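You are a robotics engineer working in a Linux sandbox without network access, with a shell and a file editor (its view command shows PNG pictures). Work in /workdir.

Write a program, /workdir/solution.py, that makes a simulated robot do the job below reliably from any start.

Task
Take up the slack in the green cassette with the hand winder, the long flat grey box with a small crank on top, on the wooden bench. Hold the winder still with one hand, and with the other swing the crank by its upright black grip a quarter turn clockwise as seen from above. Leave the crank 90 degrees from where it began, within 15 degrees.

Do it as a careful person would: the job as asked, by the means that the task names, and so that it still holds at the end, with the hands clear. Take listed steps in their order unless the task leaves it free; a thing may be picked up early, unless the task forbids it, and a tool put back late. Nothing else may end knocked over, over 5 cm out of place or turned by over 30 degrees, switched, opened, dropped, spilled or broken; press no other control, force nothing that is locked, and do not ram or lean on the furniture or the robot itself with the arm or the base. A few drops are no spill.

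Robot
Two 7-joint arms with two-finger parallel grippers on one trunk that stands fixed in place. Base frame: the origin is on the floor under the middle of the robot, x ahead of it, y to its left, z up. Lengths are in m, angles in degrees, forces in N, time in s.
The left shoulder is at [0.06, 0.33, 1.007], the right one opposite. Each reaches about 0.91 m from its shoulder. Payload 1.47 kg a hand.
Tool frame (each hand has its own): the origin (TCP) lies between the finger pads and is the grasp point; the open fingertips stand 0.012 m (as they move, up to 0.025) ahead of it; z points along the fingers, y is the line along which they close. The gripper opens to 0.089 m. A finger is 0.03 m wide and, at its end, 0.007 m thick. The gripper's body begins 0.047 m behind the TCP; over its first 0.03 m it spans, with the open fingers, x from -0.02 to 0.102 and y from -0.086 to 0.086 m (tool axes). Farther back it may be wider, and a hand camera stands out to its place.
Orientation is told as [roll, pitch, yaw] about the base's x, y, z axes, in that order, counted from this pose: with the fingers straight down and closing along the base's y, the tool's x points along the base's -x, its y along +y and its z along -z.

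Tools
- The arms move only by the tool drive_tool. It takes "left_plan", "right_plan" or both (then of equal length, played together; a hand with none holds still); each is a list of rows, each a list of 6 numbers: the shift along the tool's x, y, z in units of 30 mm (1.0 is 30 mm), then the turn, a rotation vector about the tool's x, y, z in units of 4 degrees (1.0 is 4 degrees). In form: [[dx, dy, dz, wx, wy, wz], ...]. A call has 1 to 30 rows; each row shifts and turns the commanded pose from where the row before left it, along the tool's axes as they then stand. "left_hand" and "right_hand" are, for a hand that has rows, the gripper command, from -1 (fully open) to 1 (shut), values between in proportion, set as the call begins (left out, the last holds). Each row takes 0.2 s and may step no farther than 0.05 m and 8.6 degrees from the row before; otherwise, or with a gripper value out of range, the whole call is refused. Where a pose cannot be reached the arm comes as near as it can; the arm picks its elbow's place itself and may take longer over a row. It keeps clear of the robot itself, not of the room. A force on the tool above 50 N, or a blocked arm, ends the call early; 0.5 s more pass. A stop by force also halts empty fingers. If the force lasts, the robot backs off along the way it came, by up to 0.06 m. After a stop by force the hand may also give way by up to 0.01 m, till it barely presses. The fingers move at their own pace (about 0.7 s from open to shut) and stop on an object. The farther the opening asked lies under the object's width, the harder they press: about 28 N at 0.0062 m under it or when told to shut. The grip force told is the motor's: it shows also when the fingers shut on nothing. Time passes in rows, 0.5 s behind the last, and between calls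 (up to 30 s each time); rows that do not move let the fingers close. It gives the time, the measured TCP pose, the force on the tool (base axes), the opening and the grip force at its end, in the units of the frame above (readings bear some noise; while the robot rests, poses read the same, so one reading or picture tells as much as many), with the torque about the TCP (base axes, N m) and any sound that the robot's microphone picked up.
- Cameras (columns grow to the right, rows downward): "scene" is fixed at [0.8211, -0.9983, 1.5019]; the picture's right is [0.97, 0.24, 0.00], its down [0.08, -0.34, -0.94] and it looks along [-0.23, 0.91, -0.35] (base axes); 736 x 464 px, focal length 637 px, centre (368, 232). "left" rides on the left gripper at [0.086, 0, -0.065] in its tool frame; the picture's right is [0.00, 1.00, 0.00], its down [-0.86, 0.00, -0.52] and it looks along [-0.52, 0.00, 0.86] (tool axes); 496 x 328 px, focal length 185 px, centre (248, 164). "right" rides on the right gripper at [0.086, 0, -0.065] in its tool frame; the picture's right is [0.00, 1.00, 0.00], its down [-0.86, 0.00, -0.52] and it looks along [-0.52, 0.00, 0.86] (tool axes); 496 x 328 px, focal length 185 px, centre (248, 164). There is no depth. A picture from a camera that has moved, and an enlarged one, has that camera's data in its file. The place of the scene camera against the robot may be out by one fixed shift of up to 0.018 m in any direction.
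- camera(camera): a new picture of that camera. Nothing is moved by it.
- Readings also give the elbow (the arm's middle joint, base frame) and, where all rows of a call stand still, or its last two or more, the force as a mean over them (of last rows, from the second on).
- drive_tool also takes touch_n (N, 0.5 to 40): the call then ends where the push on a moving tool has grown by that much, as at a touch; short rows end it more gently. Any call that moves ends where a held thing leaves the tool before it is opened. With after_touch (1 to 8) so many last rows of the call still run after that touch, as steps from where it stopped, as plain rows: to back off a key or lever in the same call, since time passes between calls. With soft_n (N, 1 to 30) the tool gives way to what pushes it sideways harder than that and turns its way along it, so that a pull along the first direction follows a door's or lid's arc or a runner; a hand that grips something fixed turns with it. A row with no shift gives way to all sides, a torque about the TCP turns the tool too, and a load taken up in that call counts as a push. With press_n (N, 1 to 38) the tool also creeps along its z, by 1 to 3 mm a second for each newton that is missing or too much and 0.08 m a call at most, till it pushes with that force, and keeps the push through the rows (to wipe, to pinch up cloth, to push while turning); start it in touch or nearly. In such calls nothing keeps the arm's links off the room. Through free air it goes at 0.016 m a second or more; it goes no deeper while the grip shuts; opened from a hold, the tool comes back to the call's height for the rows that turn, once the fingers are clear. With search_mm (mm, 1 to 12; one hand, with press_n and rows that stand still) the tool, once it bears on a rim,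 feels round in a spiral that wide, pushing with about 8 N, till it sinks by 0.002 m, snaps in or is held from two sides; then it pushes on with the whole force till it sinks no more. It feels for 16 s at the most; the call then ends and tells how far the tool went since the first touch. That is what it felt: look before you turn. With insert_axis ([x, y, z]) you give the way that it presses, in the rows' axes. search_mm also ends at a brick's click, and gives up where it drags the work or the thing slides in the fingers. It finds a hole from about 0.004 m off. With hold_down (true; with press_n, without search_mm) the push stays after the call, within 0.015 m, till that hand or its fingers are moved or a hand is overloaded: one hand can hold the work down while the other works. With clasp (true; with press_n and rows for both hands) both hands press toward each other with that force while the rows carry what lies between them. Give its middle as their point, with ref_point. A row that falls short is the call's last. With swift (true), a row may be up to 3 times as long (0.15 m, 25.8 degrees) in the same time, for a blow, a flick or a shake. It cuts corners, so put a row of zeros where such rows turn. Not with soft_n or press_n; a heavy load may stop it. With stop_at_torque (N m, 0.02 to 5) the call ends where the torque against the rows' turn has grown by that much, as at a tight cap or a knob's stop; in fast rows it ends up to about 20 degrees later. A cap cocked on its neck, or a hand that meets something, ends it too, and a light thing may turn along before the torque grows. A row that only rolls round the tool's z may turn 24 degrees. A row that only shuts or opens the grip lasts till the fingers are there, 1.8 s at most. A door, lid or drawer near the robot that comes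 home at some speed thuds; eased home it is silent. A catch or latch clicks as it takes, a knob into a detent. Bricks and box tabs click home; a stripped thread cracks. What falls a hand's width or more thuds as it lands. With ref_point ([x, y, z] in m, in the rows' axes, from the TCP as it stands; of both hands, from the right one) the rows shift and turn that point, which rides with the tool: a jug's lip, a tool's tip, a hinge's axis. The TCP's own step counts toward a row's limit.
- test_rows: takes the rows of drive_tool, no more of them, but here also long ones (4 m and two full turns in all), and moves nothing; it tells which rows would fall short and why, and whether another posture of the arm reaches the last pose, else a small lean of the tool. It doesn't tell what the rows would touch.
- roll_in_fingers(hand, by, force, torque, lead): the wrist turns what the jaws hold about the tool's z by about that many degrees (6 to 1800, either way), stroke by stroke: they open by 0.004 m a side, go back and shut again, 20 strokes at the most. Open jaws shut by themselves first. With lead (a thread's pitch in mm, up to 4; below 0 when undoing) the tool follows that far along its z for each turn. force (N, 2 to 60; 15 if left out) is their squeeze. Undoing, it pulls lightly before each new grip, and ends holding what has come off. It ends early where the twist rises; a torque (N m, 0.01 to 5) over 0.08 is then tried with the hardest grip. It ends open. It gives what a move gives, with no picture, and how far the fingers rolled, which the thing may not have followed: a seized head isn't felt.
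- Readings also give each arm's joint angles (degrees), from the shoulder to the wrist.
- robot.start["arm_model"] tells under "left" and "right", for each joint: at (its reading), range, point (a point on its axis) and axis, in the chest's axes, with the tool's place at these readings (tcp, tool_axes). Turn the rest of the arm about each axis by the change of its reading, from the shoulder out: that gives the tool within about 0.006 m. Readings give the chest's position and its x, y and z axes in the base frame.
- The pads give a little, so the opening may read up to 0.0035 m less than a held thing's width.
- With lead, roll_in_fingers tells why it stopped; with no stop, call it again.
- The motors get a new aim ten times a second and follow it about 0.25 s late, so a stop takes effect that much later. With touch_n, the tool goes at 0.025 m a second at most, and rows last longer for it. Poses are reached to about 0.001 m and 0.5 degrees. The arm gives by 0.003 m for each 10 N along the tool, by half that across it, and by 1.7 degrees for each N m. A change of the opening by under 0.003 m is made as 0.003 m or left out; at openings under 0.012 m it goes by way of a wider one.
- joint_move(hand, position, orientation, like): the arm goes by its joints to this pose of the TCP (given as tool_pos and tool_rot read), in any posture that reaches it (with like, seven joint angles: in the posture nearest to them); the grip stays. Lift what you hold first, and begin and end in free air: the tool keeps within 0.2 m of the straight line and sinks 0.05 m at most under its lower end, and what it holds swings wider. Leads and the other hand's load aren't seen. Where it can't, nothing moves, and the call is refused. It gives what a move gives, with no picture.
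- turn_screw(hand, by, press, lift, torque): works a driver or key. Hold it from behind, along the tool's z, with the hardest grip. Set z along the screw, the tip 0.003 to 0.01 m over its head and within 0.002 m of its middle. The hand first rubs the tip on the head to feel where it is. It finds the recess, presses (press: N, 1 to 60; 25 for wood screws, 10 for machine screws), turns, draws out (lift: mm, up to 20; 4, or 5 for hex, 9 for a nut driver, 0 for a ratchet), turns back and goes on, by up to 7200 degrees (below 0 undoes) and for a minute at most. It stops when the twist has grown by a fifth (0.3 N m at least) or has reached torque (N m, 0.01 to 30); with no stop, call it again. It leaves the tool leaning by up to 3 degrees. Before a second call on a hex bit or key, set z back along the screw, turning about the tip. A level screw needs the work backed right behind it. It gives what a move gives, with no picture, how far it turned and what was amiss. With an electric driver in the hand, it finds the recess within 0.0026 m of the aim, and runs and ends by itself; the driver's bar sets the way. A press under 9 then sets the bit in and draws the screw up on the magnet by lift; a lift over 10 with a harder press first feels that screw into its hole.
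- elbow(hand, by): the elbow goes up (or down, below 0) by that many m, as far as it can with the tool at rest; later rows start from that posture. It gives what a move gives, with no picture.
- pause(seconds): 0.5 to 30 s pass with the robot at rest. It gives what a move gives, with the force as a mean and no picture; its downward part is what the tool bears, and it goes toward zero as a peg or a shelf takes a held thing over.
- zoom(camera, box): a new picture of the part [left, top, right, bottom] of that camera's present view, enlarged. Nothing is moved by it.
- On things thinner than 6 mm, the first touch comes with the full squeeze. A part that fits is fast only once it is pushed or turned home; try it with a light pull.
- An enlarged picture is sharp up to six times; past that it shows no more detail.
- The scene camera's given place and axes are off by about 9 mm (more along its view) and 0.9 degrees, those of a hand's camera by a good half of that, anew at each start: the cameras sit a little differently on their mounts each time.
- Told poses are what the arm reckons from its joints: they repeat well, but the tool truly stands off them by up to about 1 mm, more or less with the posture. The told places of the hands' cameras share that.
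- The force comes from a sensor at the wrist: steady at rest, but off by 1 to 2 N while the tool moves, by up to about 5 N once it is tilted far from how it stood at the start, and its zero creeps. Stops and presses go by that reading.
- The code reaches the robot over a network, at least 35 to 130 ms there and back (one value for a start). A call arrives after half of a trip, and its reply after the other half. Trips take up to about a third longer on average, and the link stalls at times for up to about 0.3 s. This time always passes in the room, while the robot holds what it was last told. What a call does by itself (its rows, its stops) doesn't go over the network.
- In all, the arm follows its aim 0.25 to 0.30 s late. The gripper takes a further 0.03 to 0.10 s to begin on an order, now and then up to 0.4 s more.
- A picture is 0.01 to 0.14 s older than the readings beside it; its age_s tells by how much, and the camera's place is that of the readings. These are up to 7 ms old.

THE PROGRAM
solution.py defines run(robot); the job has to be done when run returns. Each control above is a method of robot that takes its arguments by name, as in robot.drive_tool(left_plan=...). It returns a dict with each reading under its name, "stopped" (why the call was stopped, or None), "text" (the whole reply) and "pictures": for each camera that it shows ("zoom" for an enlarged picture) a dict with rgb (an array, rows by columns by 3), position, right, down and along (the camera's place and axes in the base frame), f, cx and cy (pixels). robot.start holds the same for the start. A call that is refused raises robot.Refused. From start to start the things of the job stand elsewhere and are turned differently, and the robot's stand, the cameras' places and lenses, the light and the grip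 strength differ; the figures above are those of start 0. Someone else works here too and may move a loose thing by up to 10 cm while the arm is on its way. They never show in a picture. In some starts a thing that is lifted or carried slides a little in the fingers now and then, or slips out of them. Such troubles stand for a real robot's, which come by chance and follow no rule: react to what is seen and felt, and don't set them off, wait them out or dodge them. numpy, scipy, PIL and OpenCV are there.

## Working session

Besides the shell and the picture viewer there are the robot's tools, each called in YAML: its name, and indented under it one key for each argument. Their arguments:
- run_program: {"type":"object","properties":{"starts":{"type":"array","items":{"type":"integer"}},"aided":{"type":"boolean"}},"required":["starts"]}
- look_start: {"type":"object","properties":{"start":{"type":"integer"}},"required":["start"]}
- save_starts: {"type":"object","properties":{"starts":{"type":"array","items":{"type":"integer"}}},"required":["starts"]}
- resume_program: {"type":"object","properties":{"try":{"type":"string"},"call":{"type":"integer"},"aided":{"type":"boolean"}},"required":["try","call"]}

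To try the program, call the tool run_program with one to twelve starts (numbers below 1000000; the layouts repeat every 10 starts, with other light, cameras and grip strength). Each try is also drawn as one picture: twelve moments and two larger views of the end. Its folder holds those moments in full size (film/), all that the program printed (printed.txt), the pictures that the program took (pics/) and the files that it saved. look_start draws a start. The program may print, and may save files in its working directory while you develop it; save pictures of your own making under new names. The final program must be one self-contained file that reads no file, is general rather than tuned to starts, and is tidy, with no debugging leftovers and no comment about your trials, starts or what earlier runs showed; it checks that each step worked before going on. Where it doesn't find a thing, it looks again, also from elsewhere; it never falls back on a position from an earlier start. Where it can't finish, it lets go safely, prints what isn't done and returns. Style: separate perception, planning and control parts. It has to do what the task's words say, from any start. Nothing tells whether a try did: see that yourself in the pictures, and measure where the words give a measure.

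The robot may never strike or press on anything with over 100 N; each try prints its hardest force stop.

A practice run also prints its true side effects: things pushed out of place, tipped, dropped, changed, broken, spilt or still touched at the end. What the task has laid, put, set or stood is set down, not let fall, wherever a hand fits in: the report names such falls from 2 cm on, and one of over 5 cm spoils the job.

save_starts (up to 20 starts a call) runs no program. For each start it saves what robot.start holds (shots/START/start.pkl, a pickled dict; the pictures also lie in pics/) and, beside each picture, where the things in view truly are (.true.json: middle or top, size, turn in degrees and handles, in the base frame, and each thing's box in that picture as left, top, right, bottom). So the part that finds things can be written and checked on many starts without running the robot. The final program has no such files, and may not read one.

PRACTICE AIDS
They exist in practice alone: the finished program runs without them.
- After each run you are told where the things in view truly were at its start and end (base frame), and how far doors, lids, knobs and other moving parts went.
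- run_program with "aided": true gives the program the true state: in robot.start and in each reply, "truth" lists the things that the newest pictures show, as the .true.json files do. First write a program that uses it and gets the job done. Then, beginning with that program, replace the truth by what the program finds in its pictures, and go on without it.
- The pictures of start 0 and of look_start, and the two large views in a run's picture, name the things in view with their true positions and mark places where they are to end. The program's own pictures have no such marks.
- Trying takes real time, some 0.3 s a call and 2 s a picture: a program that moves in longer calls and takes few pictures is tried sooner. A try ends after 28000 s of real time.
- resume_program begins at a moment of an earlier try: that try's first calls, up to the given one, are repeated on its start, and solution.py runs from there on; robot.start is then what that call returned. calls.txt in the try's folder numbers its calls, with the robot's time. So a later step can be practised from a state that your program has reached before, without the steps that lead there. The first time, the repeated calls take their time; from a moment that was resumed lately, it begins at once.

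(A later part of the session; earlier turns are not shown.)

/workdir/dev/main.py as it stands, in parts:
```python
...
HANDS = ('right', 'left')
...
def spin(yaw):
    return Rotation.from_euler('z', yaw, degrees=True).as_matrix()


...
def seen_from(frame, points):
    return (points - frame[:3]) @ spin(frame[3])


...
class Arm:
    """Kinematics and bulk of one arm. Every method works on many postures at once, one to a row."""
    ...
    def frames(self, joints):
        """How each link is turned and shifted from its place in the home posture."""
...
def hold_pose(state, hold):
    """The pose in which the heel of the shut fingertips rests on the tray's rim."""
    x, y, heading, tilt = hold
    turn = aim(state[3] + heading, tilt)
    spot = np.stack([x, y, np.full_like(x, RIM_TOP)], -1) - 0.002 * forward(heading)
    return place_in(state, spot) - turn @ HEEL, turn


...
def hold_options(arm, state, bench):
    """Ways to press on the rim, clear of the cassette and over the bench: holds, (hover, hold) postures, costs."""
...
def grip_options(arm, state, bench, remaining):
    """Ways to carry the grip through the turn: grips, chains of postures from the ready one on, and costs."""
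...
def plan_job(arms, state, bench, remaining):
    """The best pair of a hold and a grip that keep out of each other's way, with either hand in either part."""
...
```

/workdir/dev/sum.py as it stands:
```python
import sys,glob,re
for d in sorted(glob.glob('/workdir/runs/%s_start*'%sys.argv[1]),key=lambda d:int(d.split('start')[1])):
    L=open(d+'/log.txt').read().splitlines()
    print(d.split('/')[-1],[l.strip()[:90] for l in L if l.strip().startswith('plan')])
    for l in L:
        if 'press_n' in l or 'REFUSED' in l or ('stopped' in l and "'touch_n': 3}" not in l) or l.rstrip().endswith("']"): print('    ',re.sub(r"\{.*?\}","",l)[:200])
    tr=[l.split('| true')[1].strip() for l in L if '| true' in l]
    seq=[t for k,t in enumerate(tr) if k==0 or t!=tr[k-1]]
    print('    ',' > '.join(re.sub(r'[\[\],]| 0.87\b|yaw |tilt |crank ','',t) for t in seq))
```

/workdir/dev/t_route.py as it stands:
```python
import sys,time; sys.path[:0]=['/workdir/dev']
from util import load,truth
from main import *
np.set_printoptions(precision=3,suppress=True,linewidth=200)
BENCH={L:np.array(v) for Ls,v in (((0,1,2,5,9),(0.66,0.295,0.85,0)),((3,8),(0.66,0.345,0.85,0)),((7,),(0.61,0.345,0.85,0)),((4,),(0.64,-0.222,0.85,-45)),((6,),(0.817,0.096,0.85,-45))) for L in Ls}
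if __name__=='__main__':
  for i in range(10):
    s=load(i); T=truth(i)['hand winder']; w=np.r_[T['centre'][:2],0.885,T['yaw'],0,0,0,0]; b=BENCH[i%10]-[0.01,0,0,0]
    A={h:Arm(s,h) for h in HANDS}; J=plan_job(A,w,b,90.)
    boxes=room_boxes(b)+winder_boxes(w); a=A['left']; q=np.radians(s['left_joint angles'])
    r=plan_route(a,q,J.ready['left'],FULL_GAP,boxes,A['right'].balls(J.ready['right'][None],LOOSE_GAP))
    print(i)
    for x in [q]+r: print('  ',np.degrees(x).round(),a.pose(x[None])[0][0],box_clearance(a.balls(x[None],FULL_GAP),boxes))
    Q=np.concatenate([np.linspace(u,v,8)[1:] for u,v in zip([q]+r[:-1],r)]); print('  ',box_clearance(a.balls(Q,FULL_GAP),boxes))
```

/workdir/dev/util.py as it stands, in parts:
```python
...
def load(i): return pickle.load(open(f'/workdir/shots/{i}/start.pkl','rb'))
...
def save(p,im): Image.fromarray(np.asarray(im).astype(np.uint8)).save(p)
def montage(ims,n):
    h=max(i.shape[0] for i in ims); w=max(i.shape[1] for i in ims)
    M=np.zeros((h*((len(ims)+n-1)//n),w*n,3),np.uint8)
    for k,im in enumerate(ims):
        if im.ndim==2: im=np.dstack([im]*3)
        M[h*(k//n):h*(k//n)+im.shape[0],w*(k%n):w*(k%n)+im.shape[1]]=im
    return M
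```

run_program:
  starts: [100,101,102,103,104,105,106,107,108,109]

```text
start 100: the program ran to its end; ended at 89 s after 46 calls; force stops 0; side effects: none; picture: runs/019_start100/film.png
truly, at the start (base frame, m): hand winder middle [0.753, 0.121, 0.87], turned -170.0 degrees; winder crank middle [0.653, 0.103, 0.908], turned to 0.0 degrees (shut 0.0, open 360.0)
truly, at the end (base frame, m): hand winder middle [0.753, 0.121, 0.87], turned -170.0 degrees; winder crank middle [0.67, 0.128, 0.908], turned to 88.6 degrees (shut 0.0, open 360.0); old mix cassette middle [0.802, 0.13, 0.891], turned -170.0 degrees; deck play button middle [1.0, 0.202, 0.923], slid to -0.0 (shut 0.0, open 0.003); deck rewind button middle [1.0, 0.164, 0.923], slid to -0.0 (shut 0.0, open 0.003); deck record button middle [1.0, 0.24, 0.923], slid to -0.0 (shut 0.0, open 0.003); deck forward button middle [1.0, 0.126, 0.923], slid to -0.0 (shut 0.0, open 0.003); deck stop button middle [1.0, 0.088, 0.923], slid to -0.0 (shut 0.0, open 0.003); deck power switch middle [1.035, 0.042, 0.926], slid to 0.0 (shut 0.0, open 0.014); master cassette middle [0.73, -0.13, 0.856], turned -88.0 degrees; cassette deck middle [1.07, 0.13, 0.893], turned -90.0 degrees; blank cassette middle [0.74, -0.26, 0.856], turned -88.0 degrees
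truly, parts that move: winder crank turns from 0 (shut) to 360 (open) degrees: 0 at the start, 0 to 88.7 on the way, 88.6 at the end; deck stop button slides from 0 (shut) to 3 (open) mm: -0 at the start, -0 to -0 on the way, -0 at the end; deck forward button slides from 0 (shut) to 3 (open) mm: -0 at the start, -0 to -0 on the way, -0 at the end; deck rewind button slides from 0 (shut) to 3 (open) mm: -0 at the start, -0 to -0 on the way, -0 at the end; deck play button slides from 0 (shut) to 3 (open) mm: -0 at the start, -0 to -0 on the way, -0 at the end; deck record button slides from 0 (shut) to 3 (open) mm: -0 at the start, -0 to -0 on the way, -0 at the end; tape bench first drawer slides from 0 (shut) to 360 (open) mm: 0 at the start, 0 to 0 on the way, 0 at the end; deck lid turns from 0 (shut) to 100 (open) degrees: -0 at the start, -0 to -0 on the way, -0 at the end
Done: the crank stands 89 degrees clockwise of where it began.

start 101: the program ran to its end; ended at 85 s after 46 calls; force stops 0; side effects: none; picture: runs/019_start101/film.png
truly, at the start (base frame, m): hand winder middle [0.843, 0.122, 0.87], turned -73.0 degrees; winder crank middle [0.872, 0.024, 0.908], turned to -0.0 degrees (shut 0.0, open 360.0)
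truly, at the end (base frame, m): hand winder middle [0.843, 0.122, 0.87], turned -73.0 degrees; winder crank middle [0.845, 0.039, 0.908], turned to 90.8 degrees (shut 0.0, open 360.0); old mix cassette middle [0.829, 0.17, 0.891], turned -73.0 degrees; deck stop button middle [1.0, 0.088, 0.923], slid to -0.0 (shut 0.0, open 0.003); master cassette middle [0.73, -0.13, 0.856], turned -88.0 degrees; deck forward button middle [1.0, 0.126, 0.923], slid to -0.0 (shut 0.0, open 0.003); deck power switch middle [1.035, 0.042, 0.926], slid to 0.0 (shut 0.0, open 0.014); deck rewind button middle [1.0, 0.164, 0.923], slid to -0.0 (shut 0.0, open 0.003); deck play button middle [1.0, 0.202, 0.923], slid to -0.0 (shut 0.0, open 0.003); deck record button middle [1.0, 0.24, 0.923], slid to -0.0 (shut 0.0, open 0.003); duplicator power switch middle [1.022, -0.123, 0.931], slid to 0.0 (shut 0.0, open 0.014); deck level knob middle [1.078, 0.035, 0.929], turned to 135.0 degrees (shut 0.0, open 270.0); cassette deck middle [1.07, 0.13, 0.893], turned -90.0 degrees; blank cassette middle [0.74, -0.26, 0.856], turned -88.0 degrees; deck lid middle [1.105, 0.175, 0.94], turned to -0.0 degrees (shut 0.0, open 100.0); cassette master lid middle [1.119, -0.16, 0.945], turned to -0.0 degrees (shut 0.0, open 100.0)
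truly, parts that move: winder crank turns from 0 (shut) to 360 (open) degrees: -0 at the start, -0.3 to 90.8 on the way, 90.8 at the end; deck stop button slides from 0 (shut) to 3 (open) mm: -0 at the start, -0 to -0 on the way, -0 at the end; deck forward button slides from 0 (shut) to 3 (open) mm: -0 at the start, -0 to -0 on the way, -0 at the end; deck rewind button slides from 0 (shut) to 3 (open) mm: -0 at the start, -0 to -0 on the way, -0 at the end; deck play button slides from 0 (shut) to 3 (open) mm: -0 at the start, -0 to -0 on the way, -0 at the end; deck record button slides from 0 (shut) to 3 (open) mm: -0 at the start, -0 to -0 on the way, -0 at the end; tape bench first drawer slides from 0 (shut) to 360 (open) mm: 0 at the start, 0 to 0 on the way, 0 at the end; deck lid turns from 0 (shut) to 100 (open) degrees: -0 at the start, -0 to -0 on the way, -0 at the end
Done: the crank stands 90 degrees clockwise of where it began.

start 102: the program ran to its end; ended at 86 s after 44 calls; force stops 0; side effects: none; picture: runs/019_start102/film.png
truly, at the start (base frame, m): hand winder middle [0.717, 0.089, 0.87], turned -97.0 degrees; winder crank middle [0.705, -0.012, 0.908], turned to 0.0 degrees (shut 0.0, open 360.0)
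truly, at the end (base frame, m): hand winder middle [0.717, 0.089, 0.87], turned -97.0 degrees; winder crank middle [0.686, 0.012, 0.908], turned to 90.0 degrees (shut 0.0, open 360.0); old mix cassette middle [0.723, 0.139, 0.891], turned -97.0 degrees; master cassette middle [0.73, -0.13, 0.856], turned -88.0 degrees; blank cassette middle [0.74, -0.26, 0.856], turned -88.0 degrees; cassette deck middle [1.07, 0.13, 0.893], turned -90.0 degrees; tape bench first drawer middle [0.826, -0.025, 0.728], slid to 0.0 (shut 0.0, open 0.36); duplicator power switch middle [1.022, -0.123, 0.931], slid to 0.0 (shut 0.0, open 0.014)
truly, parts that move: winder crank turns from 0 (shut) to 360 (open) degrees: 0 at the start, -1.6 to 90 on the way, 90 at the end; deck stop button slides from 0 (shut) to 3 (open) mm: -0 at the start, -0 to -0 on the way, -0 at the end; deck forward button slides from 0 (shut) to 3 (open) mm: -0 at the start, -0 to -0 on the way, -0 at the end; deck rewind button slides from 0 (shut) to 3 (open) mm: -0 at the start, -0 to -0 on the way, -0 at the end; deck play button slides from 0 (shut) to 3 (open) mm: -0 at the start, -0 to -0 on the way, -0 at the end; tape bench first drawer slides from 0 (shut) to 360 (open) mm: 0 at the start, 0 to 0 on the way, 0 at the end; deck record button slides from 0 (shut) to 3 (open) mm: -0 at the start, -0 to -0 on the way, -0 at the end; duplicator power switch slides from 0 (shut) to 14 (open) mm: 0 at the start, 0 to 0 on the way, 0 at the end
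Done: the crank stands 90 degrees clockwise of where it began.

start 103: the program ran to its end; ended at 85 s after 48 calls; force stops 0; side effects: none; picture: runs/019_start103/film.png
truly, at the start (base frame, m): hand winder middle [0.782, 0.237, 0.87], turned -97.0 degrees; winder crank middle [0.769, 0.136, 0.908], turned to 0.0 degrees (shut 0.0, open 360.0)
truly, at the end (base frame, m): hand winder middle [0.782, 0.237, 0.87], turned -97.0 degrees; winder crank middle [0.75, 0.159, 0.908], turned to 85.5 degrees (shut 0.0, open 360.0); old mix cassette middle [0.788, 0.287, 0.891], turned -97.0 degrees; deck record button middle [1.0, 0.29, 0.923], slid to -0.0 (shut 0.0, open 0.003); deck play button middle [1.0, 0.252, 0.923], slid to -0.0 (shut 0.0, open 0.003); deck rewind button middle [1.0, 0.214, 0.923], slid to -0.0 (shut 0.0, open 0.003); deck forward button middle [1.0, 0.176, 0.923], slid to -0.0 (shut 0.0, open 0.003); deck stop button middle [1.0, 0.138, 0.923], slid to -0.0 (shut 0.0, open 0.003); master cassette middle [0.73, -0.08, 0.856], turned -88.0 degrees; deck power switch middle [1.035, 0.092, 0.926], slid to 0.0 (shut 0.0, open 0.014); deck lid middle [1.105, 0.225, 0.94], turned to -0.0 degrees (shut 0.0, open 100.0); cassette deck middle [1.07, 0.18, 0.893], turned -90.0 degrees; deck level knob middle [1.078, 0.085, 0.929], turned to 135.0 degrees (shut 0.0, open 270.0); tape bench first drawer middle [0.826, 0.025, 0.728], slid to 0.0 (shut 0.0, open 0.36); blank cassette middle [0.74, -0.21, 0.856], turned -88.0 degrees; duplicator power switch middle [1.022, -0.073, 0.931], slid to 0.0 (shut 0.0, open 0.014)
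truly, parts that move: winder crank turns from 0 (shut) to 360 (open) degrees: 0 at the start, -1.5 to 85.5 on the way, 85.5 at the end; deck stop button slides from 0 (shut) to 3 (open) mm: -0 at the start, -0 to -0 on the way, -0 at the end; deck forward button slides from 0 (shut) to 3 (open) mm: -0 at the start, -0 to -0 on the way, -0 at the end; deck rewind button slides from 0 (shut) to 3 (open) mm: -0 at the start, -0 to -0 on the way, -0 at the end; deck play button slides from 0 (shut) to 3 (open) mm: -0 at the start, -0 to -0 on the way, -0 at the end; deck record button slides from 0 (shut) to 3 (open) mm: -0 at the start, -0 to -0 on the way, -0 at the end; tape bench first drawer slides from 0 (shut) to 360 (open) mm: 0 at the start, 0 to 0 on the way, 0 at the end; deck lid turns from 0 (shut) to 100 (open) degrees: -0 at the start, -0 to -0 on the way, -0 at the end
Done: the crank stands 87 degrees clockwise of where it began.

start 104: the program ran to its end; ended at 86 s after 44 calls; force stops 0; side effects: none; picture: runs/019_start104/film.png
truly, at the start (base frame, m): hand winder middle [0.612, -0.368, 0.87], turned -148.0 degrees; winder crank middle [0.525, -0.422, 0.908], turned to -0.0 degrees (shut 0.0, open 360.0); master cassette middle [0.389, -0.573, 0.856], turned -133.0 degrees; blank cassette middle [0.304, -0.672, 0.856], turned -133.0 degrees; old mix cassette middle [0.654, -0.342, 0.891], turned -148.0 degrees
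truly, at the end (base frame, m): hand winder middle [0.613, -0.37, 0.87], turned -149.0 degrees; winder crank middle [0.532, -0.393, 0.908], turned to 86.4 degrees (shut 0.0, open 360.0); old mix cassette middle [0.656, -0.344, 0.891], turned -149.0 degrees; master cassette middle [0.389, -0.573, 0.856], turned -133.0 degrees; deck record button middle [0.842, -0.502, 0.923], slid to -0.0 (shut 0.0, open 0.003); deck play button middle [0.815, -0.529, 0.923], slid to -0.0 (shut 0.0, open 0.003); deck rewind button middle [0.788, -0.555, 0.923], slid to -0.0 (shut 0.0, open 0.003); deck stop button middle [0.734, -0.609, 0.923], slid to -0.0 (shut 0.0, open 0.003); deck forward button middle [0.761, -0.582, 0.923], slid to -0.0 (shut 0.0, open 0.003); tape bench first drawer middle [0.531, -0.566, 0.728], slid to 0.0 (shut 0.0, open 0.36); deck power switch middle [0.726, -0.667, 0.926], slid to 0.0 (shut 0.0, open 0.014); blank cassette middle [0.304, -0.672, 0.856], turned -133.0 degrees; deck level knob middle [0.752, -0.702, 0.929], turned to 135.0 degrees (shut 0.0, open 270.0); cassette deck middle [0.813, -0.629, 0.893], turned -135.0 degrees; deck lid middle [0.87, -0.622, 0.94], turned to -0.0 degrees (shut 0.0, open 100.0)
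truly, parts that move: winder crank turns from 0 (shut) to 360 (open) degrees: -0 at the start, -0.2 to 86.4 on the way, 86.4 at the end; deck stop button slides from 0 (shut) to 3 (open) mm: -0 at the start, -0 to -0 on the way, -0 at the end; deck forward button slides from 0 (shut) to 3 (open) mm: -0 at the start, -0 to -0 on the way, -0 at the end; deck rewind button slides from 0 (shut) to 3 (open) mm: -0 at the start, -0 to -0 on the way, -0 at the end; deck power switch slides from 0 (shut) to 14 (open) mm: 0 at the start, 0 to 0 on the way, 0 at the end; deck play button slides from 0 (shut) to 3 (open) mm: -0 at the start, -0 to -0 on the way, -0 at the end; deck record button slides from 0 (shut) to 3 (open) mm: -0 at the start, -0 to -0 on the way, -0 at the end; deck level knob turns from 0 (shut) to 270 (open) degrees: 135 at the start, 135 to 135 on the way, 135 at the end
Done: the crank stands 90 degrees clockwise of where it began.

start 105: the program ran to its end; ended at 87 s after 46 calls; force stops 0; side effects: none; picture: runs/019_start105/film.png
truly, at the start (base frame, m): hand winder middle [0.855, -0.016, 0.87], turned -94.0 degrees; winder crank middle [0.847, -0.118, 0.908], turned to 0.0 degrees (shut 0.0, open 360.0)
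truly, at the end (base frame, m): hand winder middle [0.855, -0.016, 0.87], turned -94.0 degrees; winder crank middle [0.826, -0.095, 0.908], turned to 86.3 degrees (shut 0.0, open 360.0); old mix cassette middle [0.859, 0.034, 0.891], turned -94.0 degrees; master cassette middle [0.73, -0.13, 0.856], turned -88.0 degrees; deck stop button middle [1.0, 0.088, 0.923], slid to -0.0 (shut 0.0, open 0.003); blank cassette middle [0.74, -0.26, 0.856], turned -88.0 degrees; deck forward button middle [1.0, 0.126, 0.923], slid to -0.0 (shut 0.0, open 0.003); deck rewind button middle [1.0, 0.164, 0.923], slid to -0.0 (shut 0.0, open 0.003); duplicator power switch middle [1.022, -0.123, 0.931], slid to 0.0 (shut 0.0, open 0.014); deck power switch middle [1.035, 0.042, 0.926], slid to 0.0 (shut 0.0, open 0.014); deck play button middle [1.0, 0.202, 0.923], slid to -0.0 (shut 0.0, open 0.003); deck record button middle [1.0, 0.24, 0.923], slid to -0.0 (shut 0.0, open 0.003); deck level knob middle [1.078, 0.035, 0.929], turned to 135.0 degrees (shut 0.0, open 270.0); cassette deck middle [1.07, 0.13, 0.893], turned -90.0 degrees; cassette master lid middle [1.119, -0.16, 0.945], turned to -0.0 degrees (shut 0.0, open 100.0); duplicator start button middle [1.025, -0.35, 0.928], slid to -0.0 (shut 0.0, open 0.003)
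truly, parts that move: winder crank turns from 0 (shut) to 360 (open) degrees: 0 at the start, 0 to 86.3 on the way, 86.3 at the end; deck stop button slides from 0 (shut) to 3 (open) mm: -0 at the start, -0 to -0 on the way, -0 at the end; deck forward button slides from 0 (shut) to 3 (open) mm: -0 at the start, -0 to -0 on the way, -0 at the end; deck power switch slides from 0 (shut) to 14 (open) mm: 0 at the start, 0 to 0 on the way, 0 at the end; deck rewind button slides from 0 (shut) to 3 (open) mm: -0 at the start, -0 to -0 on the way, -0 at the end; deck play button slides from 0 (shut) to 3 (open) mm: -0 at the start, -0 to -0 on the way, -0 at the end; tape bench first drawer slides from 0 (shut) to 360 (open) mm: 0 at the start, 0 to 0 on the way, 0 at the end; cassette master lid turns from 0 (shut) to 100 (open) degrees: -0 at the start, -0 to -0 on the way, -0 at the end
Done: the crank stands 89 degrees clockwise of where it began.

start 106: the program ran to its end; ended at 85 s after 45 calls; force stops 0; side effects: none; picture: runs/019_start106/film.png
truly, at the start (base frame, m): hand winder middle [0.811, -0.058, 0.87], turned -158.0 degrees; winder crank middle [0.716, -0.096, 0.908], turned to -0.0 degrees (shut 0.0, open 360.0); blank cassette middle [0.481, -0.353, 0.856], turned -133.0 degrees; master cassette middle [0.566, -0.254, 0.856], turned -133.0 degrees
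truly, at the end (base frame, m): hand winder middle [0.811, -0.058, 0.87], turned -159.0 degrees; winder crank middle [0.727, -0.067, 0.908], turned to 87.2 degrees (shut 0.0, open 360.0); old mix cassette middle [0.857, -0.039, 0.891], turned -159.0 degrees; master cassette middle [0.566, -0.254, 0.856], turned -133.0 degrees; deck record button middle [1.018, -0.183, 0.923], slid to -0.0 (shut 0.0, open 0.003); deck play button middle [0.991, -0.21, 0.923], slid to -0.0 (shut 0.0, open 0.003); deck rewind button middle [0.965, -0.237, 0.923], slid to -0.0 (shut 0.0, open 0.003); deck stop button middle [0.911, -0.291, 0.923], slid to -0.0 (shut 0.0, open 0.003); deck forward button middle [0.938, -0.264, 0.923], slid to -0.0 (shut 0.0, open 0.003); tape bench first drawer middle [0.708, -0.248, 0.728], slid to 0.0 (shut 0.0, open 0.36); deck power switch middle [0.903, -0.348, 0.926], slid to 0.0 (shut 0.0, open 0.014); deck level knob middle [0.929, -0.384, 0.929], turned to 135.0 degrees (shut 0.0, open 270.0); duplicator power switch middle [0.777, -0.456, 0.931], slid to 0.0 (shut 0.0, open 0.014); cassette deck middle [0.99, -0.311, 0.893], turned -135.0 degrees; deck lid middle [1.047, -0.304, 0.94], turned to -0.0 degrees (shut 0.0, open 100.0)
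truly, parts that move: winder crank turns from 0 (shut) to 360 (open) degrees: -0 at the start, -0 to 87.2 on the way, 87.2 at the end; deck stop button slides from 0 (shut) to 3 (open) mm: -0 at the start, -0 to -0 on the way, -0 at the end; deck forward button slides from 0 (shut) to 3 (open) mm: -0 at the start, -0 to -0 on the way, -0 at the end; deck rewind button slides from 0 (shut) to 3 (open) mm: -0 at the start, -0 to -0 on the way, -0 at the end; deck play button slides from 0 (shut) to 3 (open) mm: -0 at the start, -0 to -0 on the way, -0 at the end; deck record button slides from 0 (shut) to 3 (open) mm: -0 at the start, -0 to -0 on the way, -0 at the end; deck power switch slides from 0 (shut) to 14 (open) mm: 0 at the start, 0 to 0 on the way, 0 at the end; deck level knob turns from 0 (shut) to 270 (open) degrees: 135 at the start, 135 to 135 on the way, 135 at the end
Done: the crank stands 88 degrees clockwise of where it began.

start 107: the program ran to its end; ended at 89 s after 47 calls; force stops 0; side effects: none; picture: runs/019_start107/film.png
truly, at the start (base frame, m): hand winder middle [0.697, 0.157, 0.87], turned -85.0 degrees; winder crank middle [0.706, 0.055, 0.908], turned to -0.0 degrees (shut 0.0, open 360.0)
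truly, at the end (base frame, m): hand winder middle [0.698, 0.157, 0.87], turned -84.0 degrees; winder crank middle [0.684, 0.075, 0.908], turned to 89.0 degrees (shut 0.0, open 360.0); old mix cassette middle [0.693, 0.206, 0.891], turned -84.0 degrees; master cassette middle [0.68, -0.08, 0.856], turned -88.0 degrees; blank cassette middle [0.69, -0.21, 0.856], turned -88.0 degrees; cassette deck middle [1.02, 0.18, 0.893], turned -90.0 degrees; tape bench first drawer middle [0.776, 0.025, 0.728], slid to 0.0 (shut 0.0, open 0.36); duplicator power switch middle [0.972, -0.073, 0.931], slid to 0.0 (shut 0.0, open 0.014)
truly, parts that move: winder crank turns from 0 (shut) to 360 (open) degrees: -0 at the start, -0.3 to 89 on the way, 89 at the end; deck stop button slides from 0 (shut) to 3 (open) mm: -0 at the start, -0 to -0 on the way, -0 at the end; deck forward button slides from 0 (shut) to 3 (open) mm: -0 at the start, -0 to -0 on the way, -0 at the end; deck rewind button slides from 0 (shut) to 3 (open) mm: -0 at the start, -0 to -0 on the way, -0 at the end; tape bench first drawer slides from 0 (shut) to 360 (open) mm: 0 at the start, 0 to 0 on the way, 0 at the end; deck play button slides from 0 (shut) to 3 (open) mm: -0 at the start, -0 to -0 on the way, -0 at the end; deck record button slides from 0 (shut) to 3 (open) mm: -0 at the start, -0 to -0 on the way, -0 at the end; deck level knob turns from 0 (shut) to 270 (open) degrees: 135 at the start, 135 to 135 on the way, 135 at the end
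Done: the crank stands 90 degrees clockwise of where it began.

start 108: the program ran to its end; ended at 80 s after 43 calls; force stops 0; side effects: none; picture: runs/019_start108/film.png
truly, at the start (base frame, m): hand winder middle [0.79, 0.241, 0.87], turned -99.0 degrees; winder crank middle [0.774, 0.14, 0.908], turned to 0.0 degrees (shut 0.0, open 360.0)
truly, at the end (base frame, m): hand winder middle [0.79, 0.241, 0.87], turned -99.0 degrees; winder crank middle [0.756, 0.165, 0.908], turned to 88.3 degrees (shut 0.0, open 360.0); old mix cassette middle [0.797, 0.29, 0.891], turned -99.0 degrees; deck record button middle [1.0, 0.29, 0.923], slid to -0.0 (shut 0.0, open 0.003); deck play button middle [1.0, 0.252, 0.923], slid to -0.0 (shut 0.0, open 0.003); deck rewind button middle [1.0, 0.214, 0.923], slid to -0.0 (shut 0.0, open 0.003); deck forward button middle [1.0, 0.176, 0.923], slid to -0.0 (shut 0.0, open 0.003); deck stop button middle [1.0, 0.138, 0.923], slid to -0.0 (shut 0.0, open 0.003); master cassette middle [0.73, -0.08, 0.856], turned -88.0 degrees; deck lid middle [1.105, 0.225, 0.94], turned to -0.0 degrees (shut 0.0, open 100.0); deck power switch middle [1.035, 0.092, 0.926], slid to 0.0 (shut 0.0, open 0.014); cassette deck middle [1.07, 0.18, 0.893], turned -90.0 degrees; deck level knob middle [1.078, 0.085, 0.929], turned to 135.0 degrees (shut 0.0, open 270.0); tape bench first drawer middle [0.826, 0.025, 0.728], slid to 0.0 (shut 0.0, open 0.36); duplicator power switch middle [1.022, -0.073, 0.931], slid to 0.0 (shut 0.0, open 0.014); blank cassette middle [0.74, -0.21, 0.856], turned -88.0 degrees
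truly, parts that move: winder crank turns from 0 (shut) to 360 (open) degrees: 0 at the start, -0.1 to 88.4 on the way, 88.3 at the end; deck forward button slides from 0 (shut) to 3 (open) mm: -0 at the start, -0 to -0 on the way, -0 at the end; deck rewind button slides from 0 (shut) to 3 (open) mm: -0 at the start, -0 to -0 on the way, -0 at the end; deck stop button slides from 0 (shut) to 3 (open) mm: -0 at the start, -0 to -0 on the way, -0 at the end; deck play button slides from 0 (shut) to 3 (open) mm: -0 at the start, -0 to -0 on the way, -0 at the end; deck record button slides from 0 (shut) to 3 (open) mm: -0 at the start, -0 to -0 on the way, -0 at the end; deck power switch slides from 0 (shut) to 14 (open) mm: 0 at the start, 0 to 0 on the way, 0 at the end; tape bench first drawer slides from 0 (shut) to 360 (open) mm: 0 at the start, 0 to 0 on the way, 0 at the end
Done: the crank stands 89 degrees clockwise of where it began.

start 109: the program ran to its end; ended at 90 s after 46 calls; force stops 0; side effects: none; picture: runs/019_start109/film.png
truly, at the start (base frame, m): hand winder middle [0.787, 0.171, 0.87], turned -75.0 degrees; winder crank middle [0.814, 0.073, 0.908], turned to -0.0 degrees (shut 0.0, open 360.0)
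truly, at the end (base frame, m): hand winder middle [0.788, 0.171, 0.87], turned -74.0 degrees; winder crank middle [0.789, 0.088, 0.908], turned to 89.2 degrees (shut 0.0, open 360.0); old mix cassette middle [0.775, 0.219, 0.891], turned -74.0 degrees; deck play button middle [1.0, 0.202, 0.923], slid to -0.0 (shut 0.0, open 0.003); deck record button middle [1.0, 0.24, 0.923], slid to -0.0 (shut 0.0, open 0.003); deck rewind button middle [1.0, 0.164, 0.923], slid to -0.0 (shut 0.0, open 0.003); deck forward button middle [1.0, 0.126, 0.923], slid to -0.0 (shut 0.0, open 0.003); deck stop button middle [1.0, 0.088, 0.923], slid to -0.0 (shut 0.0, open 0.003); master cassette middle [0.73, -0.13, 0.856], turned -88.0 degrees; deck power switch middle [1.035, 0.042, 0.926], slid to 0.0 (shut 0.0, open 0.014); cassette deck middle [1.07, 0.13, 0.893], turned -90.0 degrees; deck lid middle [1.105, 0.175, 0.94], turned to -0.0 degrees (shut 0.0, open 100.0); tape bench first drawer middle [0.826, -0.025, 0.728], slid to 0.0 (shut 0.0, open 0.36); deck level knob middle [1.078, 0.035, 0.929], turned to 135.0 degrees (shut 0.0, open 270.0); duplicator power switch middle [1.022, -0.123, 0.931], slid to 0.0 (shut 0.0, open 0.014); blank cassette middle [0.74, -0.26, 0.856], turned -88.0 degrees
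truly, parts that move: winder crank turns from 0 (shut) to 360 (open) degrees: -0 at the start, -0 to 89.2 on the way, 89.2 at the end; deck forward button slides from 0 (shut) to 3 (open) mm: -0 at the start, -0 to -0 on the way, -0 at the end; deck rewind button slides from 0 (shut) to 3 (open) mm: -0 at the start, -0 to -0 on the way, -0 at the end; deck stop button slides from 0 (shut) to 3 (open) mm: -0 at the start, -0 to -0 on the way, -0 at the end; deck play button slides from 0 (shut) to 3 (open) mm: -0 at the start, -0 to -0 on the way, -0 at the end; deck record button slides from 0 (shut) to 3 (open) mm: -0 at the start, -0 to -0 on the way, -0 at the end; deck power switch slides from 0 (shut) to 14 (open) mm: 0 at the start, 0 to 0 on the way, 0 at the end; tape bench first drawer slides from 0 (shut) to 360 (open) mm: 0 at the start, 0 to 0 on the way, 0 at the end
Done: the crank stands 91 degrees clockwise of where it began.
```

```bash
cd /workdir && ls runs | tail -12 && wc -l dev/main.py solution.py && cp dev/main.py dev/main_v2.py && python3 dev/sum.py 019 | cut -c1-170 | grep -v '^ *$'
```

```text
018_start15
018_start18
019_start100
019_start101
019_start102
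019_start103
019_start104
019_start105
019_start106
019_start107
019_start108
019_start109
  967 dev/main.py
 1046 solution.py
 2013 total
019_start100 ['plan 3.73 left [-0.05, -0.042, -232.639, 50.0] [-143.1   40. ] bench [0.652 0.296 0.851 0.']
     18 t38.9 drive_tool left 6  pos [0.7823, 0.1775, 0.9178] gap 0.0 FL [-1.9, -2.5, 22.6] FR [0.8, 0.4, 0.0]  
     44 t86.2 drive_tool left 6  pos [0.7834, 0.1773, 0.918] gap 0.0 FL [-2.1, 0.5, 4.6] FR [0.3, 0.2, 0.1]  
019_start101 ['plan 3.29 left [-0.05, -0.042, -314.964, 58.0] [-273.7   55. ] bench [ 0.653  0.3    0.85 ']
     18 t37.1 drive_tool left 6  pos [0.7732, 0.1652, 0.9158] gap 0.0 FL [-3.2, 3.2, 23.2] FR [-0.2, 0.4, -0.4]  
     44 t82.5 drive_tool left 6  pos [0.7744, 0.1645, 0.9163] gap 0.0 FL [-3.9, 4.4, 6.1] FR [-0.1, 0.9, -0.6]  
019_start102 ['plan 1.13 left [-0.05, 0.042, -278.177, 25.0] [-211.   40.] bench [ 0.654  0.299  0.85  -0']
     16 t37.5 drive_tool left 6  pos [0.766, 0.1331, 0.9192] gap 0.0 FL [0.8, -0.6, 22.4] FR [-0.6, 1.1, -1.5]  
     42 t82.8 drive_tool left 6  pos [0.7668, 0.1329, 0.9189] gap 0.0 FL [-1.8, 0.1, 4.9] FR [-1.1, 0.5, -1.6]  
019_start103 ['plan 1.01 left [-0.05, 0.042, -266.54, 25.0] [-216.5   48. ] bench [0.649 0.349 0.85  0.34']
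     18 t37.5 drive_tool left 6  pos [0.8311, 0.28, 0.9194] gap 0.0 FL [1.6, 0.5, 21.4] FR [0.1, 0.2, 0.0]  
     46 t83.0 drive_tool left 6  pos [0.8319, 0.2801, 0.9195] gap 0.0 FL [-2.6, 0.2, 5.7] FR [0.1, -0.1, 0.2]  
019_start104 ['plan 1.76 left [-0.05, -0.042, -274.92, 50.0] [-197.2   40. ] bench [  0.631  -0.213   0.8']
     16 t36.8 drive_tool left 6  pos [0.6244, -0.2914, 0.9115] gap 0.0 FL [-2.0, 1.4, 18.4] FR [-0.5, 0.7, -0.9]  
     42 t82.8 drive_tool left 6  pos [0.6263, -0.2929, 0.9117] gap 0.0 FL [-2.5, 3.2, 7.4] FR [-0.6, 0.2, -0.8]  
019_start105 ['plan 1.73 left [-0.03, -0.042, -302.704, 58.0] [-236.5   40. ] bench [ 0.647  0.304  0.849']
     18 t38.9 drive_tool left 6  pos [0.8012, 0.0274, 0.9159] gap 0.0 FL [2.4, -2.2, 21.0] FR [0.2, 0.0, -0.1]  
     44 t83.3 drive_tool left 6  pos [0.8015, 0.0272, 0.9165] gap 0.0 FL [-1.9, 0.5, 5.9] FR [0.3, 0.0, 0.0]  
019_start106 ['plan 1.98 left [-0.05, -0.042, -254.816, 50.0] [-158.2   40. ] bench [  0.811   0.108   0.']
     18 t39.9 drive_tool left 6  pos [0.8339, 0.0096, 0.9189] gap 0.0 FL [0.9, -3.5, 19.4] FR [-0.6, 0.1, -0.4]  
     43 t82.8 drive_tool left 6  pos [0.8347, 0.01, 0.9193] gap 0.0 FL [-3.4, 1.0, 6.8] FR [-0.6, 0.0, -0.3]  
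019_start107 ['plan 1.05 left [-0.05, 0.042, -269.931, 25.0] [-242.6   40. ] bench [ 0.604  0.348  0.851 ']
     18 t39.8 drive_tool left 6  pos [0.7363, 0.2106, 0.9196] gap 0.0 FL [-1.6, 1.8, 22.9] FR [0.6, -0.8, 0.0]  
     45 t86.5 drive_tool left 6  pos [0.7373, 0.2107, 0.9197] gap 0.0 FL [1.0, -0.3, 4.7] FR [0.5, -0.7, 0.2]  
019_start108 ['plan 1.16 left [-0.05, 0.042, -264.535, 25.0] [-214.7   48. ] bench [ 0.651  0.349  0.851 ']
     16 t34.7 drive_tool left 6  pos [0.8403, 0.2841, 0.9193] gap 0.0 FL [3.9, -0.8, 21.2] FR [-0.2, -0.1, -0.2]  
     41 t77.5 drive_tool left 6  pos [0.8408, 0.2838, 0.9192] gap 0.0 FL [-0.9, -0.6, 5.3] FR [-0.3, -0.1, -0.3]  
019_start109 ['plan 1.51 left [-0.03, 0.042, -279.376, 25.0] [-243.8   48. ] bench [ 0.65   0.297  0.849 ']
     18 t42.3 drive_tool left 6  pos [0.8191, 0.2099, 0.919] gap 0.0 FL [0.9, -0.2, 21.2] FR [0.1, 0.0, 0.1]  
     44 t87.4 drive_tool left 6  pos [0.819, 0.2095, 0.9179] gap 0.0 FL [-3.5, -0.5, 6.5] FR [0.1, 0.2, 0.1]  
```

View /workdir/runs/019_start103/film.png

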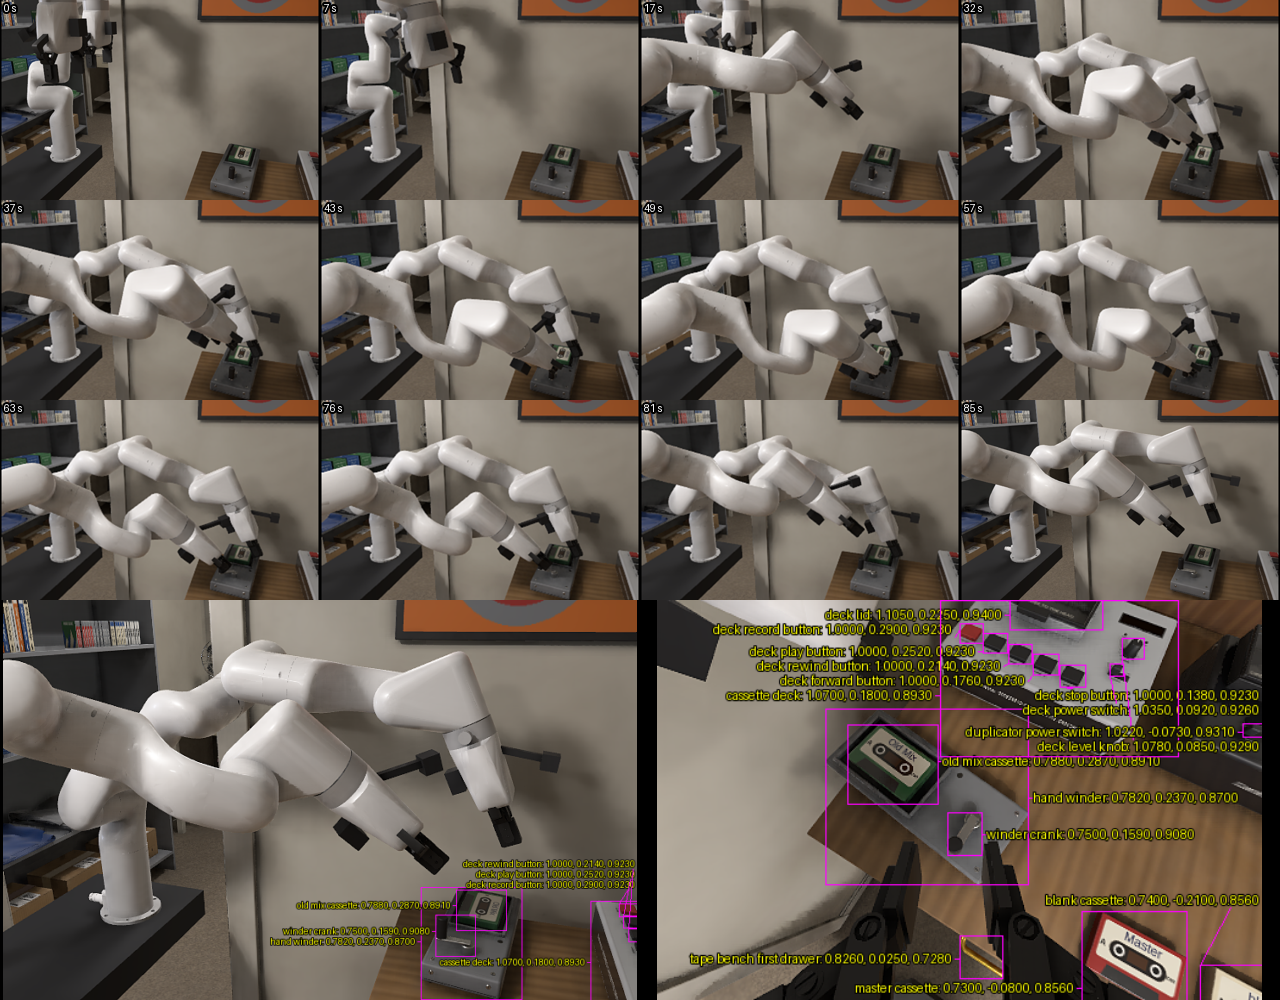

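```bash
cd /workdir && sed -n '/plan/,/^2[0-1] /p' runs/019_start104/log.txt | cut -c1-190 | grep -v TEXT; python3 - <<'EOF'
import sys,pickle,glob; sys.path.insert(0,'dev')
from util import *
import main as S
np.set_printoptions(precision=4,suppress=True,linewidth=200)
W={0:(0.753,0.121,-170),1:(0.843,0.122,-73),2:(0.717,0.089,-97),3:(0.782,0.237,-97),4:(0.612,-0.368,-148),5:(0.855,-0.016,-94),6:(0.811,-0.058,-158),7:(0.697,0.157,-85),8:(0.79,0.241,-99),9:(0.787,0.171,-75)}
ims=[]
for d in sorted(glob.glob('runs/01[789]_*')):
    i=int(d.split('start')[1]); w=np.array([*W[i%10][:2],0.885,W[i%10][2]])
    L=[l for l in pickle.load(open(d+'/looks.pkl','rb')) if l['camera']=='left' and l['n']>0]
    (p,R),g,q=L[-1]['poses']['left']
    print(d[5:],'heel on winder',S.seen_from(w,p+R@S.HEEL),'mount',L[-1]['mounts']['left'][0],round(L[-1]['mounts']['left'][1],2))
    if i in (104,14): ims+=[np.clip(l['picture']['rgb']*1.5,0,255).astype(np.uint8) for l in L]
save('dev/v1.png',montage(ims,3))
EOF
```

```text
    plan 1.76 left [-0.05, -0.042, -274.92, 50.0] [-197.2   40. ] bench [  0.631  -0.213   0.85  -44.545]
11 camera left
    state [0.6098, -0.3677, 0.8862, 211.5597, -0.9897] turned 0.0
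12 t29.9 drive_tool left 8 {'touch_n': 6, 'left_hand': 1.0} pos [0.6246, -0.2954, 0.9439] gap 0.0 FL [-0.2, 0.6, -0.5] FR [-0.3, 0.6, -0.7]  
13 camera left
    state [0.6104, -0.3677, 0.886, 211.4824, -0.9898] turned 0.0
14 t32.6 drive_tool left 3 {'touch_n': 6, 'left_hand': 1.0} pos [0.6262, -0.2952, 0.9273] gap 0.0 FL [-0.2, 0.5, -0.4] FR [-0.5, 0.9, -0.9]  
15 t34.9 drive_tool left 10 {'touch_n': 3} pos [0.6265, -0.2949, 0.9172] gap 0.0 FL [-0.2, 0.6, -0.8] FR [-0.3, 0.7, -0.9] stopped in row 8 (left hand): the force on the tool changed by as m
16 t36.8 drive_tool left 6 {'press_n': 24.0, 'insert_axis': [-0.9, -0.0, 0.44], 'hold_down': True} pos [0.6244, -0.2914, 0.9115] gap 0.0 FL [-2.0, 1.4, 18.4] FR [-0.5, 0.7, -0.9]  
17 camera left
    state [0.6116, -0.3687, 0.8858, 211.1328, -0.9897] turned 0.0
18 camera right
    state [0.6093, -0.3693, 0.8826, 211.7123, -0.0057] turned 0.0
19 t42.7 drive_tool right 10 {'touch_n': 6} pos [0.4795, -0.4472, 0.9705] gap 0.0348 FL [-1.2, -0.4, 23.3] FR [-0.6, 0.7, -0.9]  
20 camera right
017_start10 heel on winder [-0.0491 -0.0443  0.0058] mount [ 0.0004  0.0024 -0.0032] 0.59
017_start11 heel on winder [-0.052  -0.0436  0.0062] mount [-0.0028 -0.0041  0.005 ] 0.48
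017_start12 heel on winder [-0.0492  0.0406  0.0067] mount [ 0.0058  0.0018 -0.0077] 0.56
017_start13 heel on winder [-0.0489  0.0411  0.0058] mount [ 0.0007 -0.0032  0.0002] 0.64
017_start14 heel on winder [-0.051  -0.044   0.0062] mount [ 0.0041 -0.0007  0.0006] 0.65
017_start15 heel on winder [-0.0312 -0.0435  0.006 ] mount [-0.0026  0.0033  0.0076] 0.56
017_start16 heel on winder [-0.049  -0.0443  0.0057] mount [ 0.0013  0.0059 -0.0018] 0.56
017_start17 heel on winder [-0.049   0.04    0.0058] mount [-0.0008 -0.0012  0.0025] 0.71
017_start18 heel on winder [-0.0487  0.0408  0.0054] mount [-0.0047 -0.0011  0.0006] 0.7
018_start15 heel on winder [-0.0312 -0.0443  0.0058] mount [-0.0026  0.0033  0.0076] 0.56
018_start18 heel on winder [-0.0485  0.0402  0.0053] mount [-0.0045 -0.0015 -0.0001] 0.71
019_start100 heel on winder [-0.0449 -0.0428  0.0058] mount [-0.0001  0.0012 -0.0021] 0.53
019_start101 heel on winder [-0.0521 -0.0442  0.0056] mount [-0.0014  0.0014 -0.0024] 0.54
019_start102 heel on winder [-0.0501  0.041   0.0056] mount [-0.0049  0.0011  0.0039] 0.72
019_start103 heel on winder [-0.0486  0.0413  0.0058] mount [ 0.0017  0.0026 -0.0064] 0.65
019_start104 heel on winder [-0.0503 -0.0485 -0.0005] mount [ 0.007  -0.0016 -0.0027] 0.64
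019_start105 heel on winder [-0.0321 -0.045   0.0058] mount [-0.0004 -0.0005 -0.0025] 0.49
019_start106 heel on winder [-0.0493 -0.0443  0.007 ] mount [0.0014 0.0017 0.0039] 0.61
019_start107 heel on winder [-0.0498  0.0413  0.006 ] mount [ 0.0002 -0.0036  0.0036] 0.71
019_start108 heel on winder [-0.0502  0.0408  0.0057] mount [-0.0005  0.0002 -0.0023] 0.67
019_start109 heel on winder [-0.0295  0.0387  0.0054] mount [-0.004   0.0013  0.0075] 0.71
```

View /workdir/dev/v1.png

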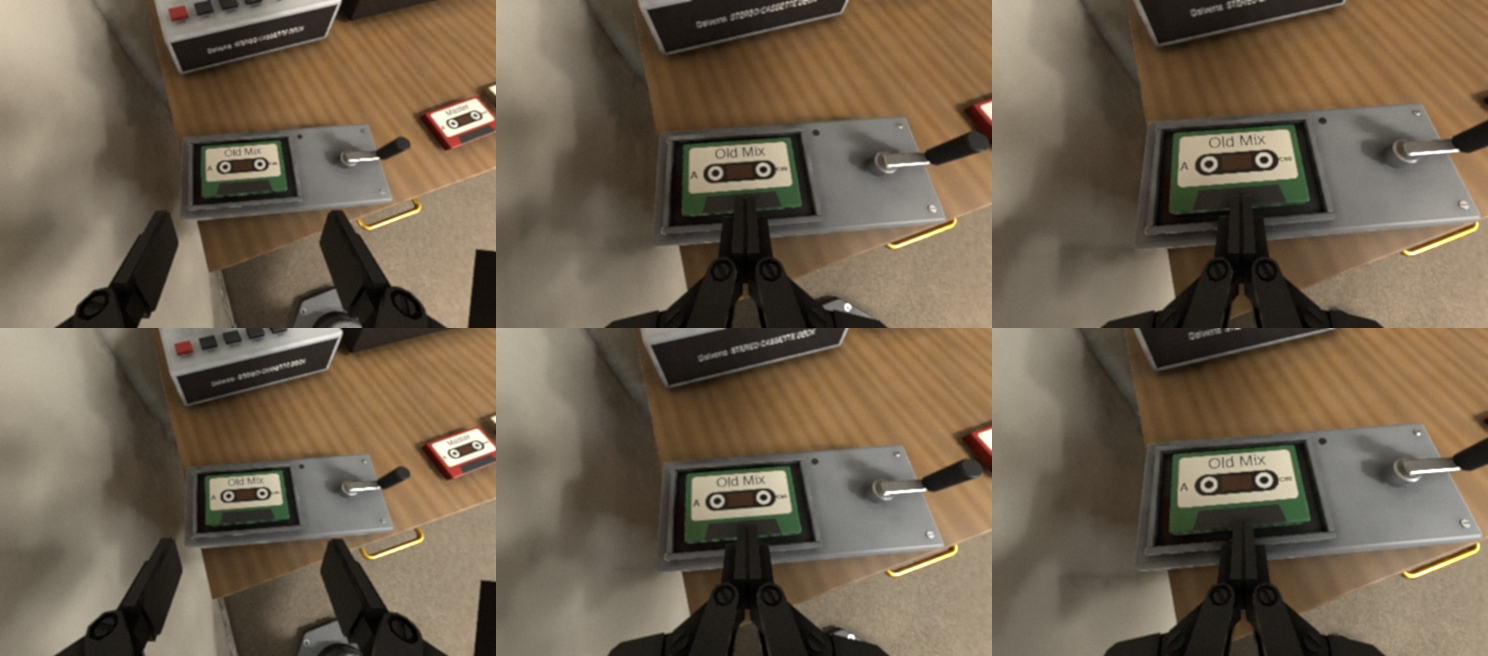

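```bash
cd /workdir && sed -i 's/, -1) - 0.002 \* forward(heading)/, -1) - 0.001 * forward(heading)/' dev/main.py && grep -n "0.001 \* forward" dev/main.py && cat > dev/t_none.py <<'EOF'
import os; os.environ['OMP_NUM_THREADS']='1'; os.environ['OPENBLAS_NUM_THREADS']='1'
import sys,time; sys.path[:0]=['/workdir/dev']
from util import load,truth
from main import *
from t_route import BENCH
from multiprocessing import Pool
C=[(0,.743,.202,-188),(1,.867,.184,-80),(1,.871,.172,-73),(3,.873,.219,-83),(3,.855,.217,-90),(4,.691,-.417,-144),(4,.655,-.414,-158),(4,.666,-.391,-157),(4,.692,-.428,-142),(4,.654,-.439,-160),(4,.665,-.418,-134),(6,.876,-.12,-154),(6,.841,-.138,-165),(8,.857,.246,-100),(9,.835,.185,-59),(9,.838,.139,-63),(9,.873,.183,-85),(9,.867,.196,-72),(9,.839,.145,-59)]
def job(c):
    i=c[0]; s=load(i); w=np.r_[c[1:3],0.885,c[3],0,0,0,0]; b=BENCH[i]; bm=b+np.r_[spin(b[3])@[-0.01,0.003,0],0.4]
    A={h:Arm(s,h) for h in HANDS}; t=time.time(); J=plan_job(A,w,bm,90.); t=time.time()-t
    if J is not None: return '%s %s %.1f hold %s grip t%.0f q46 %s %s (%.0fs)'%(c,J.holder,J.cost,np.round(np.r_[J.hold[:2],J.hold[-1]],3).tolist(),J.grip[1],np.degrees(J.ready[J.holder])[[3,5]].round(),np.degrees(J.ready[J.cranker])[[3,5]].round(),t)
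    return '%s NONE holds L/R %s grips L/R %s'%(c,[len(hold_options(A[h],w,bm)[0]) for h in ('left','right')],[len(grip_options(A[h],w,bm,90.)[0]) for h in ('left','right')])
if __name__=='__main__':
    with Pool(2) as p: print('\n'.join(p.map(job,C,chunksize=1)))
EOF
time python3 dev/t_none.py; python3 - <<'EOF'
import sys; sys.path.insert(0,'/workdir/dev')
from util import load
from main import *
a=Arm(load(0),'right')
for q4 in (10,14,18,22,26,30,34,40,50):
    q=np.radians([[0,30,0,q4,0,30,0]]); T,S=a.frames(q); print(q4,np.linalg.norm(T[0,4]@a.points[5]+S[0,4]-a.shoulder).round(4),end=' | ')
EOF
```

```text
534:    spot = np.stack([x, y, np.full_like(x, RIM_TOP)], -1) - 0.001 * forward(heading)
(0, 0.743, 0.202, -188) NONE holds L/R [300, 216] grips L/R [0, 40]
(1, 0.867, 0.184, -80) NONE holds L/R [300, 0] grips L/R [8, 0]
(1, 0.871, 0.172, -73) NONE holds L/R [300, 0] grips L/R [5, 0]
(3, 0.873, 0.219, -83) NONE holds L/R [300, 0] grips L/R [23, 0]
(3, 0.855, 0.217, -90) NONE holds L/R [300, 0] grips L/R [38, 0]
(4, 0.691, -0.417, -144) NONE holds L/R [0, 300] grips L/R [0, 40]
(4, 0.655, -0.414, -158) NONE holds L/R [0, 300] grips L/R [0, 40]
(4, 0.666, -0.391, -157) NONE holds L/R [3, 300] grips L/R [0, 40]
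(4, 0.692, -0.428, -142) NONE holds L/R [0, 300] grips L/R [0, 40]
(4, 0.654, -0.439, -160) NONE holds L/R [0, 300] grips L/R [0, 40]
(4, 0.665, -0.418, -134) NONE holds L/R [0, 300] grips L/R [0, 40]
(6, 0.876, -0.12, -154) NONE holds L/R [6, 171] grips L/R [37, 40]
(6, 0.841, -0.138, -165) right 10.8 hold [-0.01, 0.042, 50.0] grip t55 q46 [83. 14.] [83. 17.] (3s)
(8, 0.857, 0.246, -100) NONE holds L/R [300, 0] grips L/R [36, 0]
(9, 0.835, 0.185, -59) NONE holds L/R [300, 104] grips L/R [8, 0]
(9, 0.838, 0.139, -63) NONE holds L/R [300, 279] grips L/R [7, 0]
(9, 0.873, 0.183, -85) NONE holds L/R [300, 0] grips L/R [9, 0]
(9, 0.867, 0.196, -72) NONE holds L/R [288, 0] grips L/R [6, 0]
(9, 0.839, 0.145, -59) NONE holds L/R [300, 269] grips L/R [5, 0]
10 0.6448 | 14 0.6469 | 18 0.6483 | 22 0.6488 | 26 0.6486 | 30 0.6476 | 34 0.6458 | 40 0.6417 | 50 0.6309 | 
real	0m15.046s
user	0m27.291s
sys	0m1.106s
```

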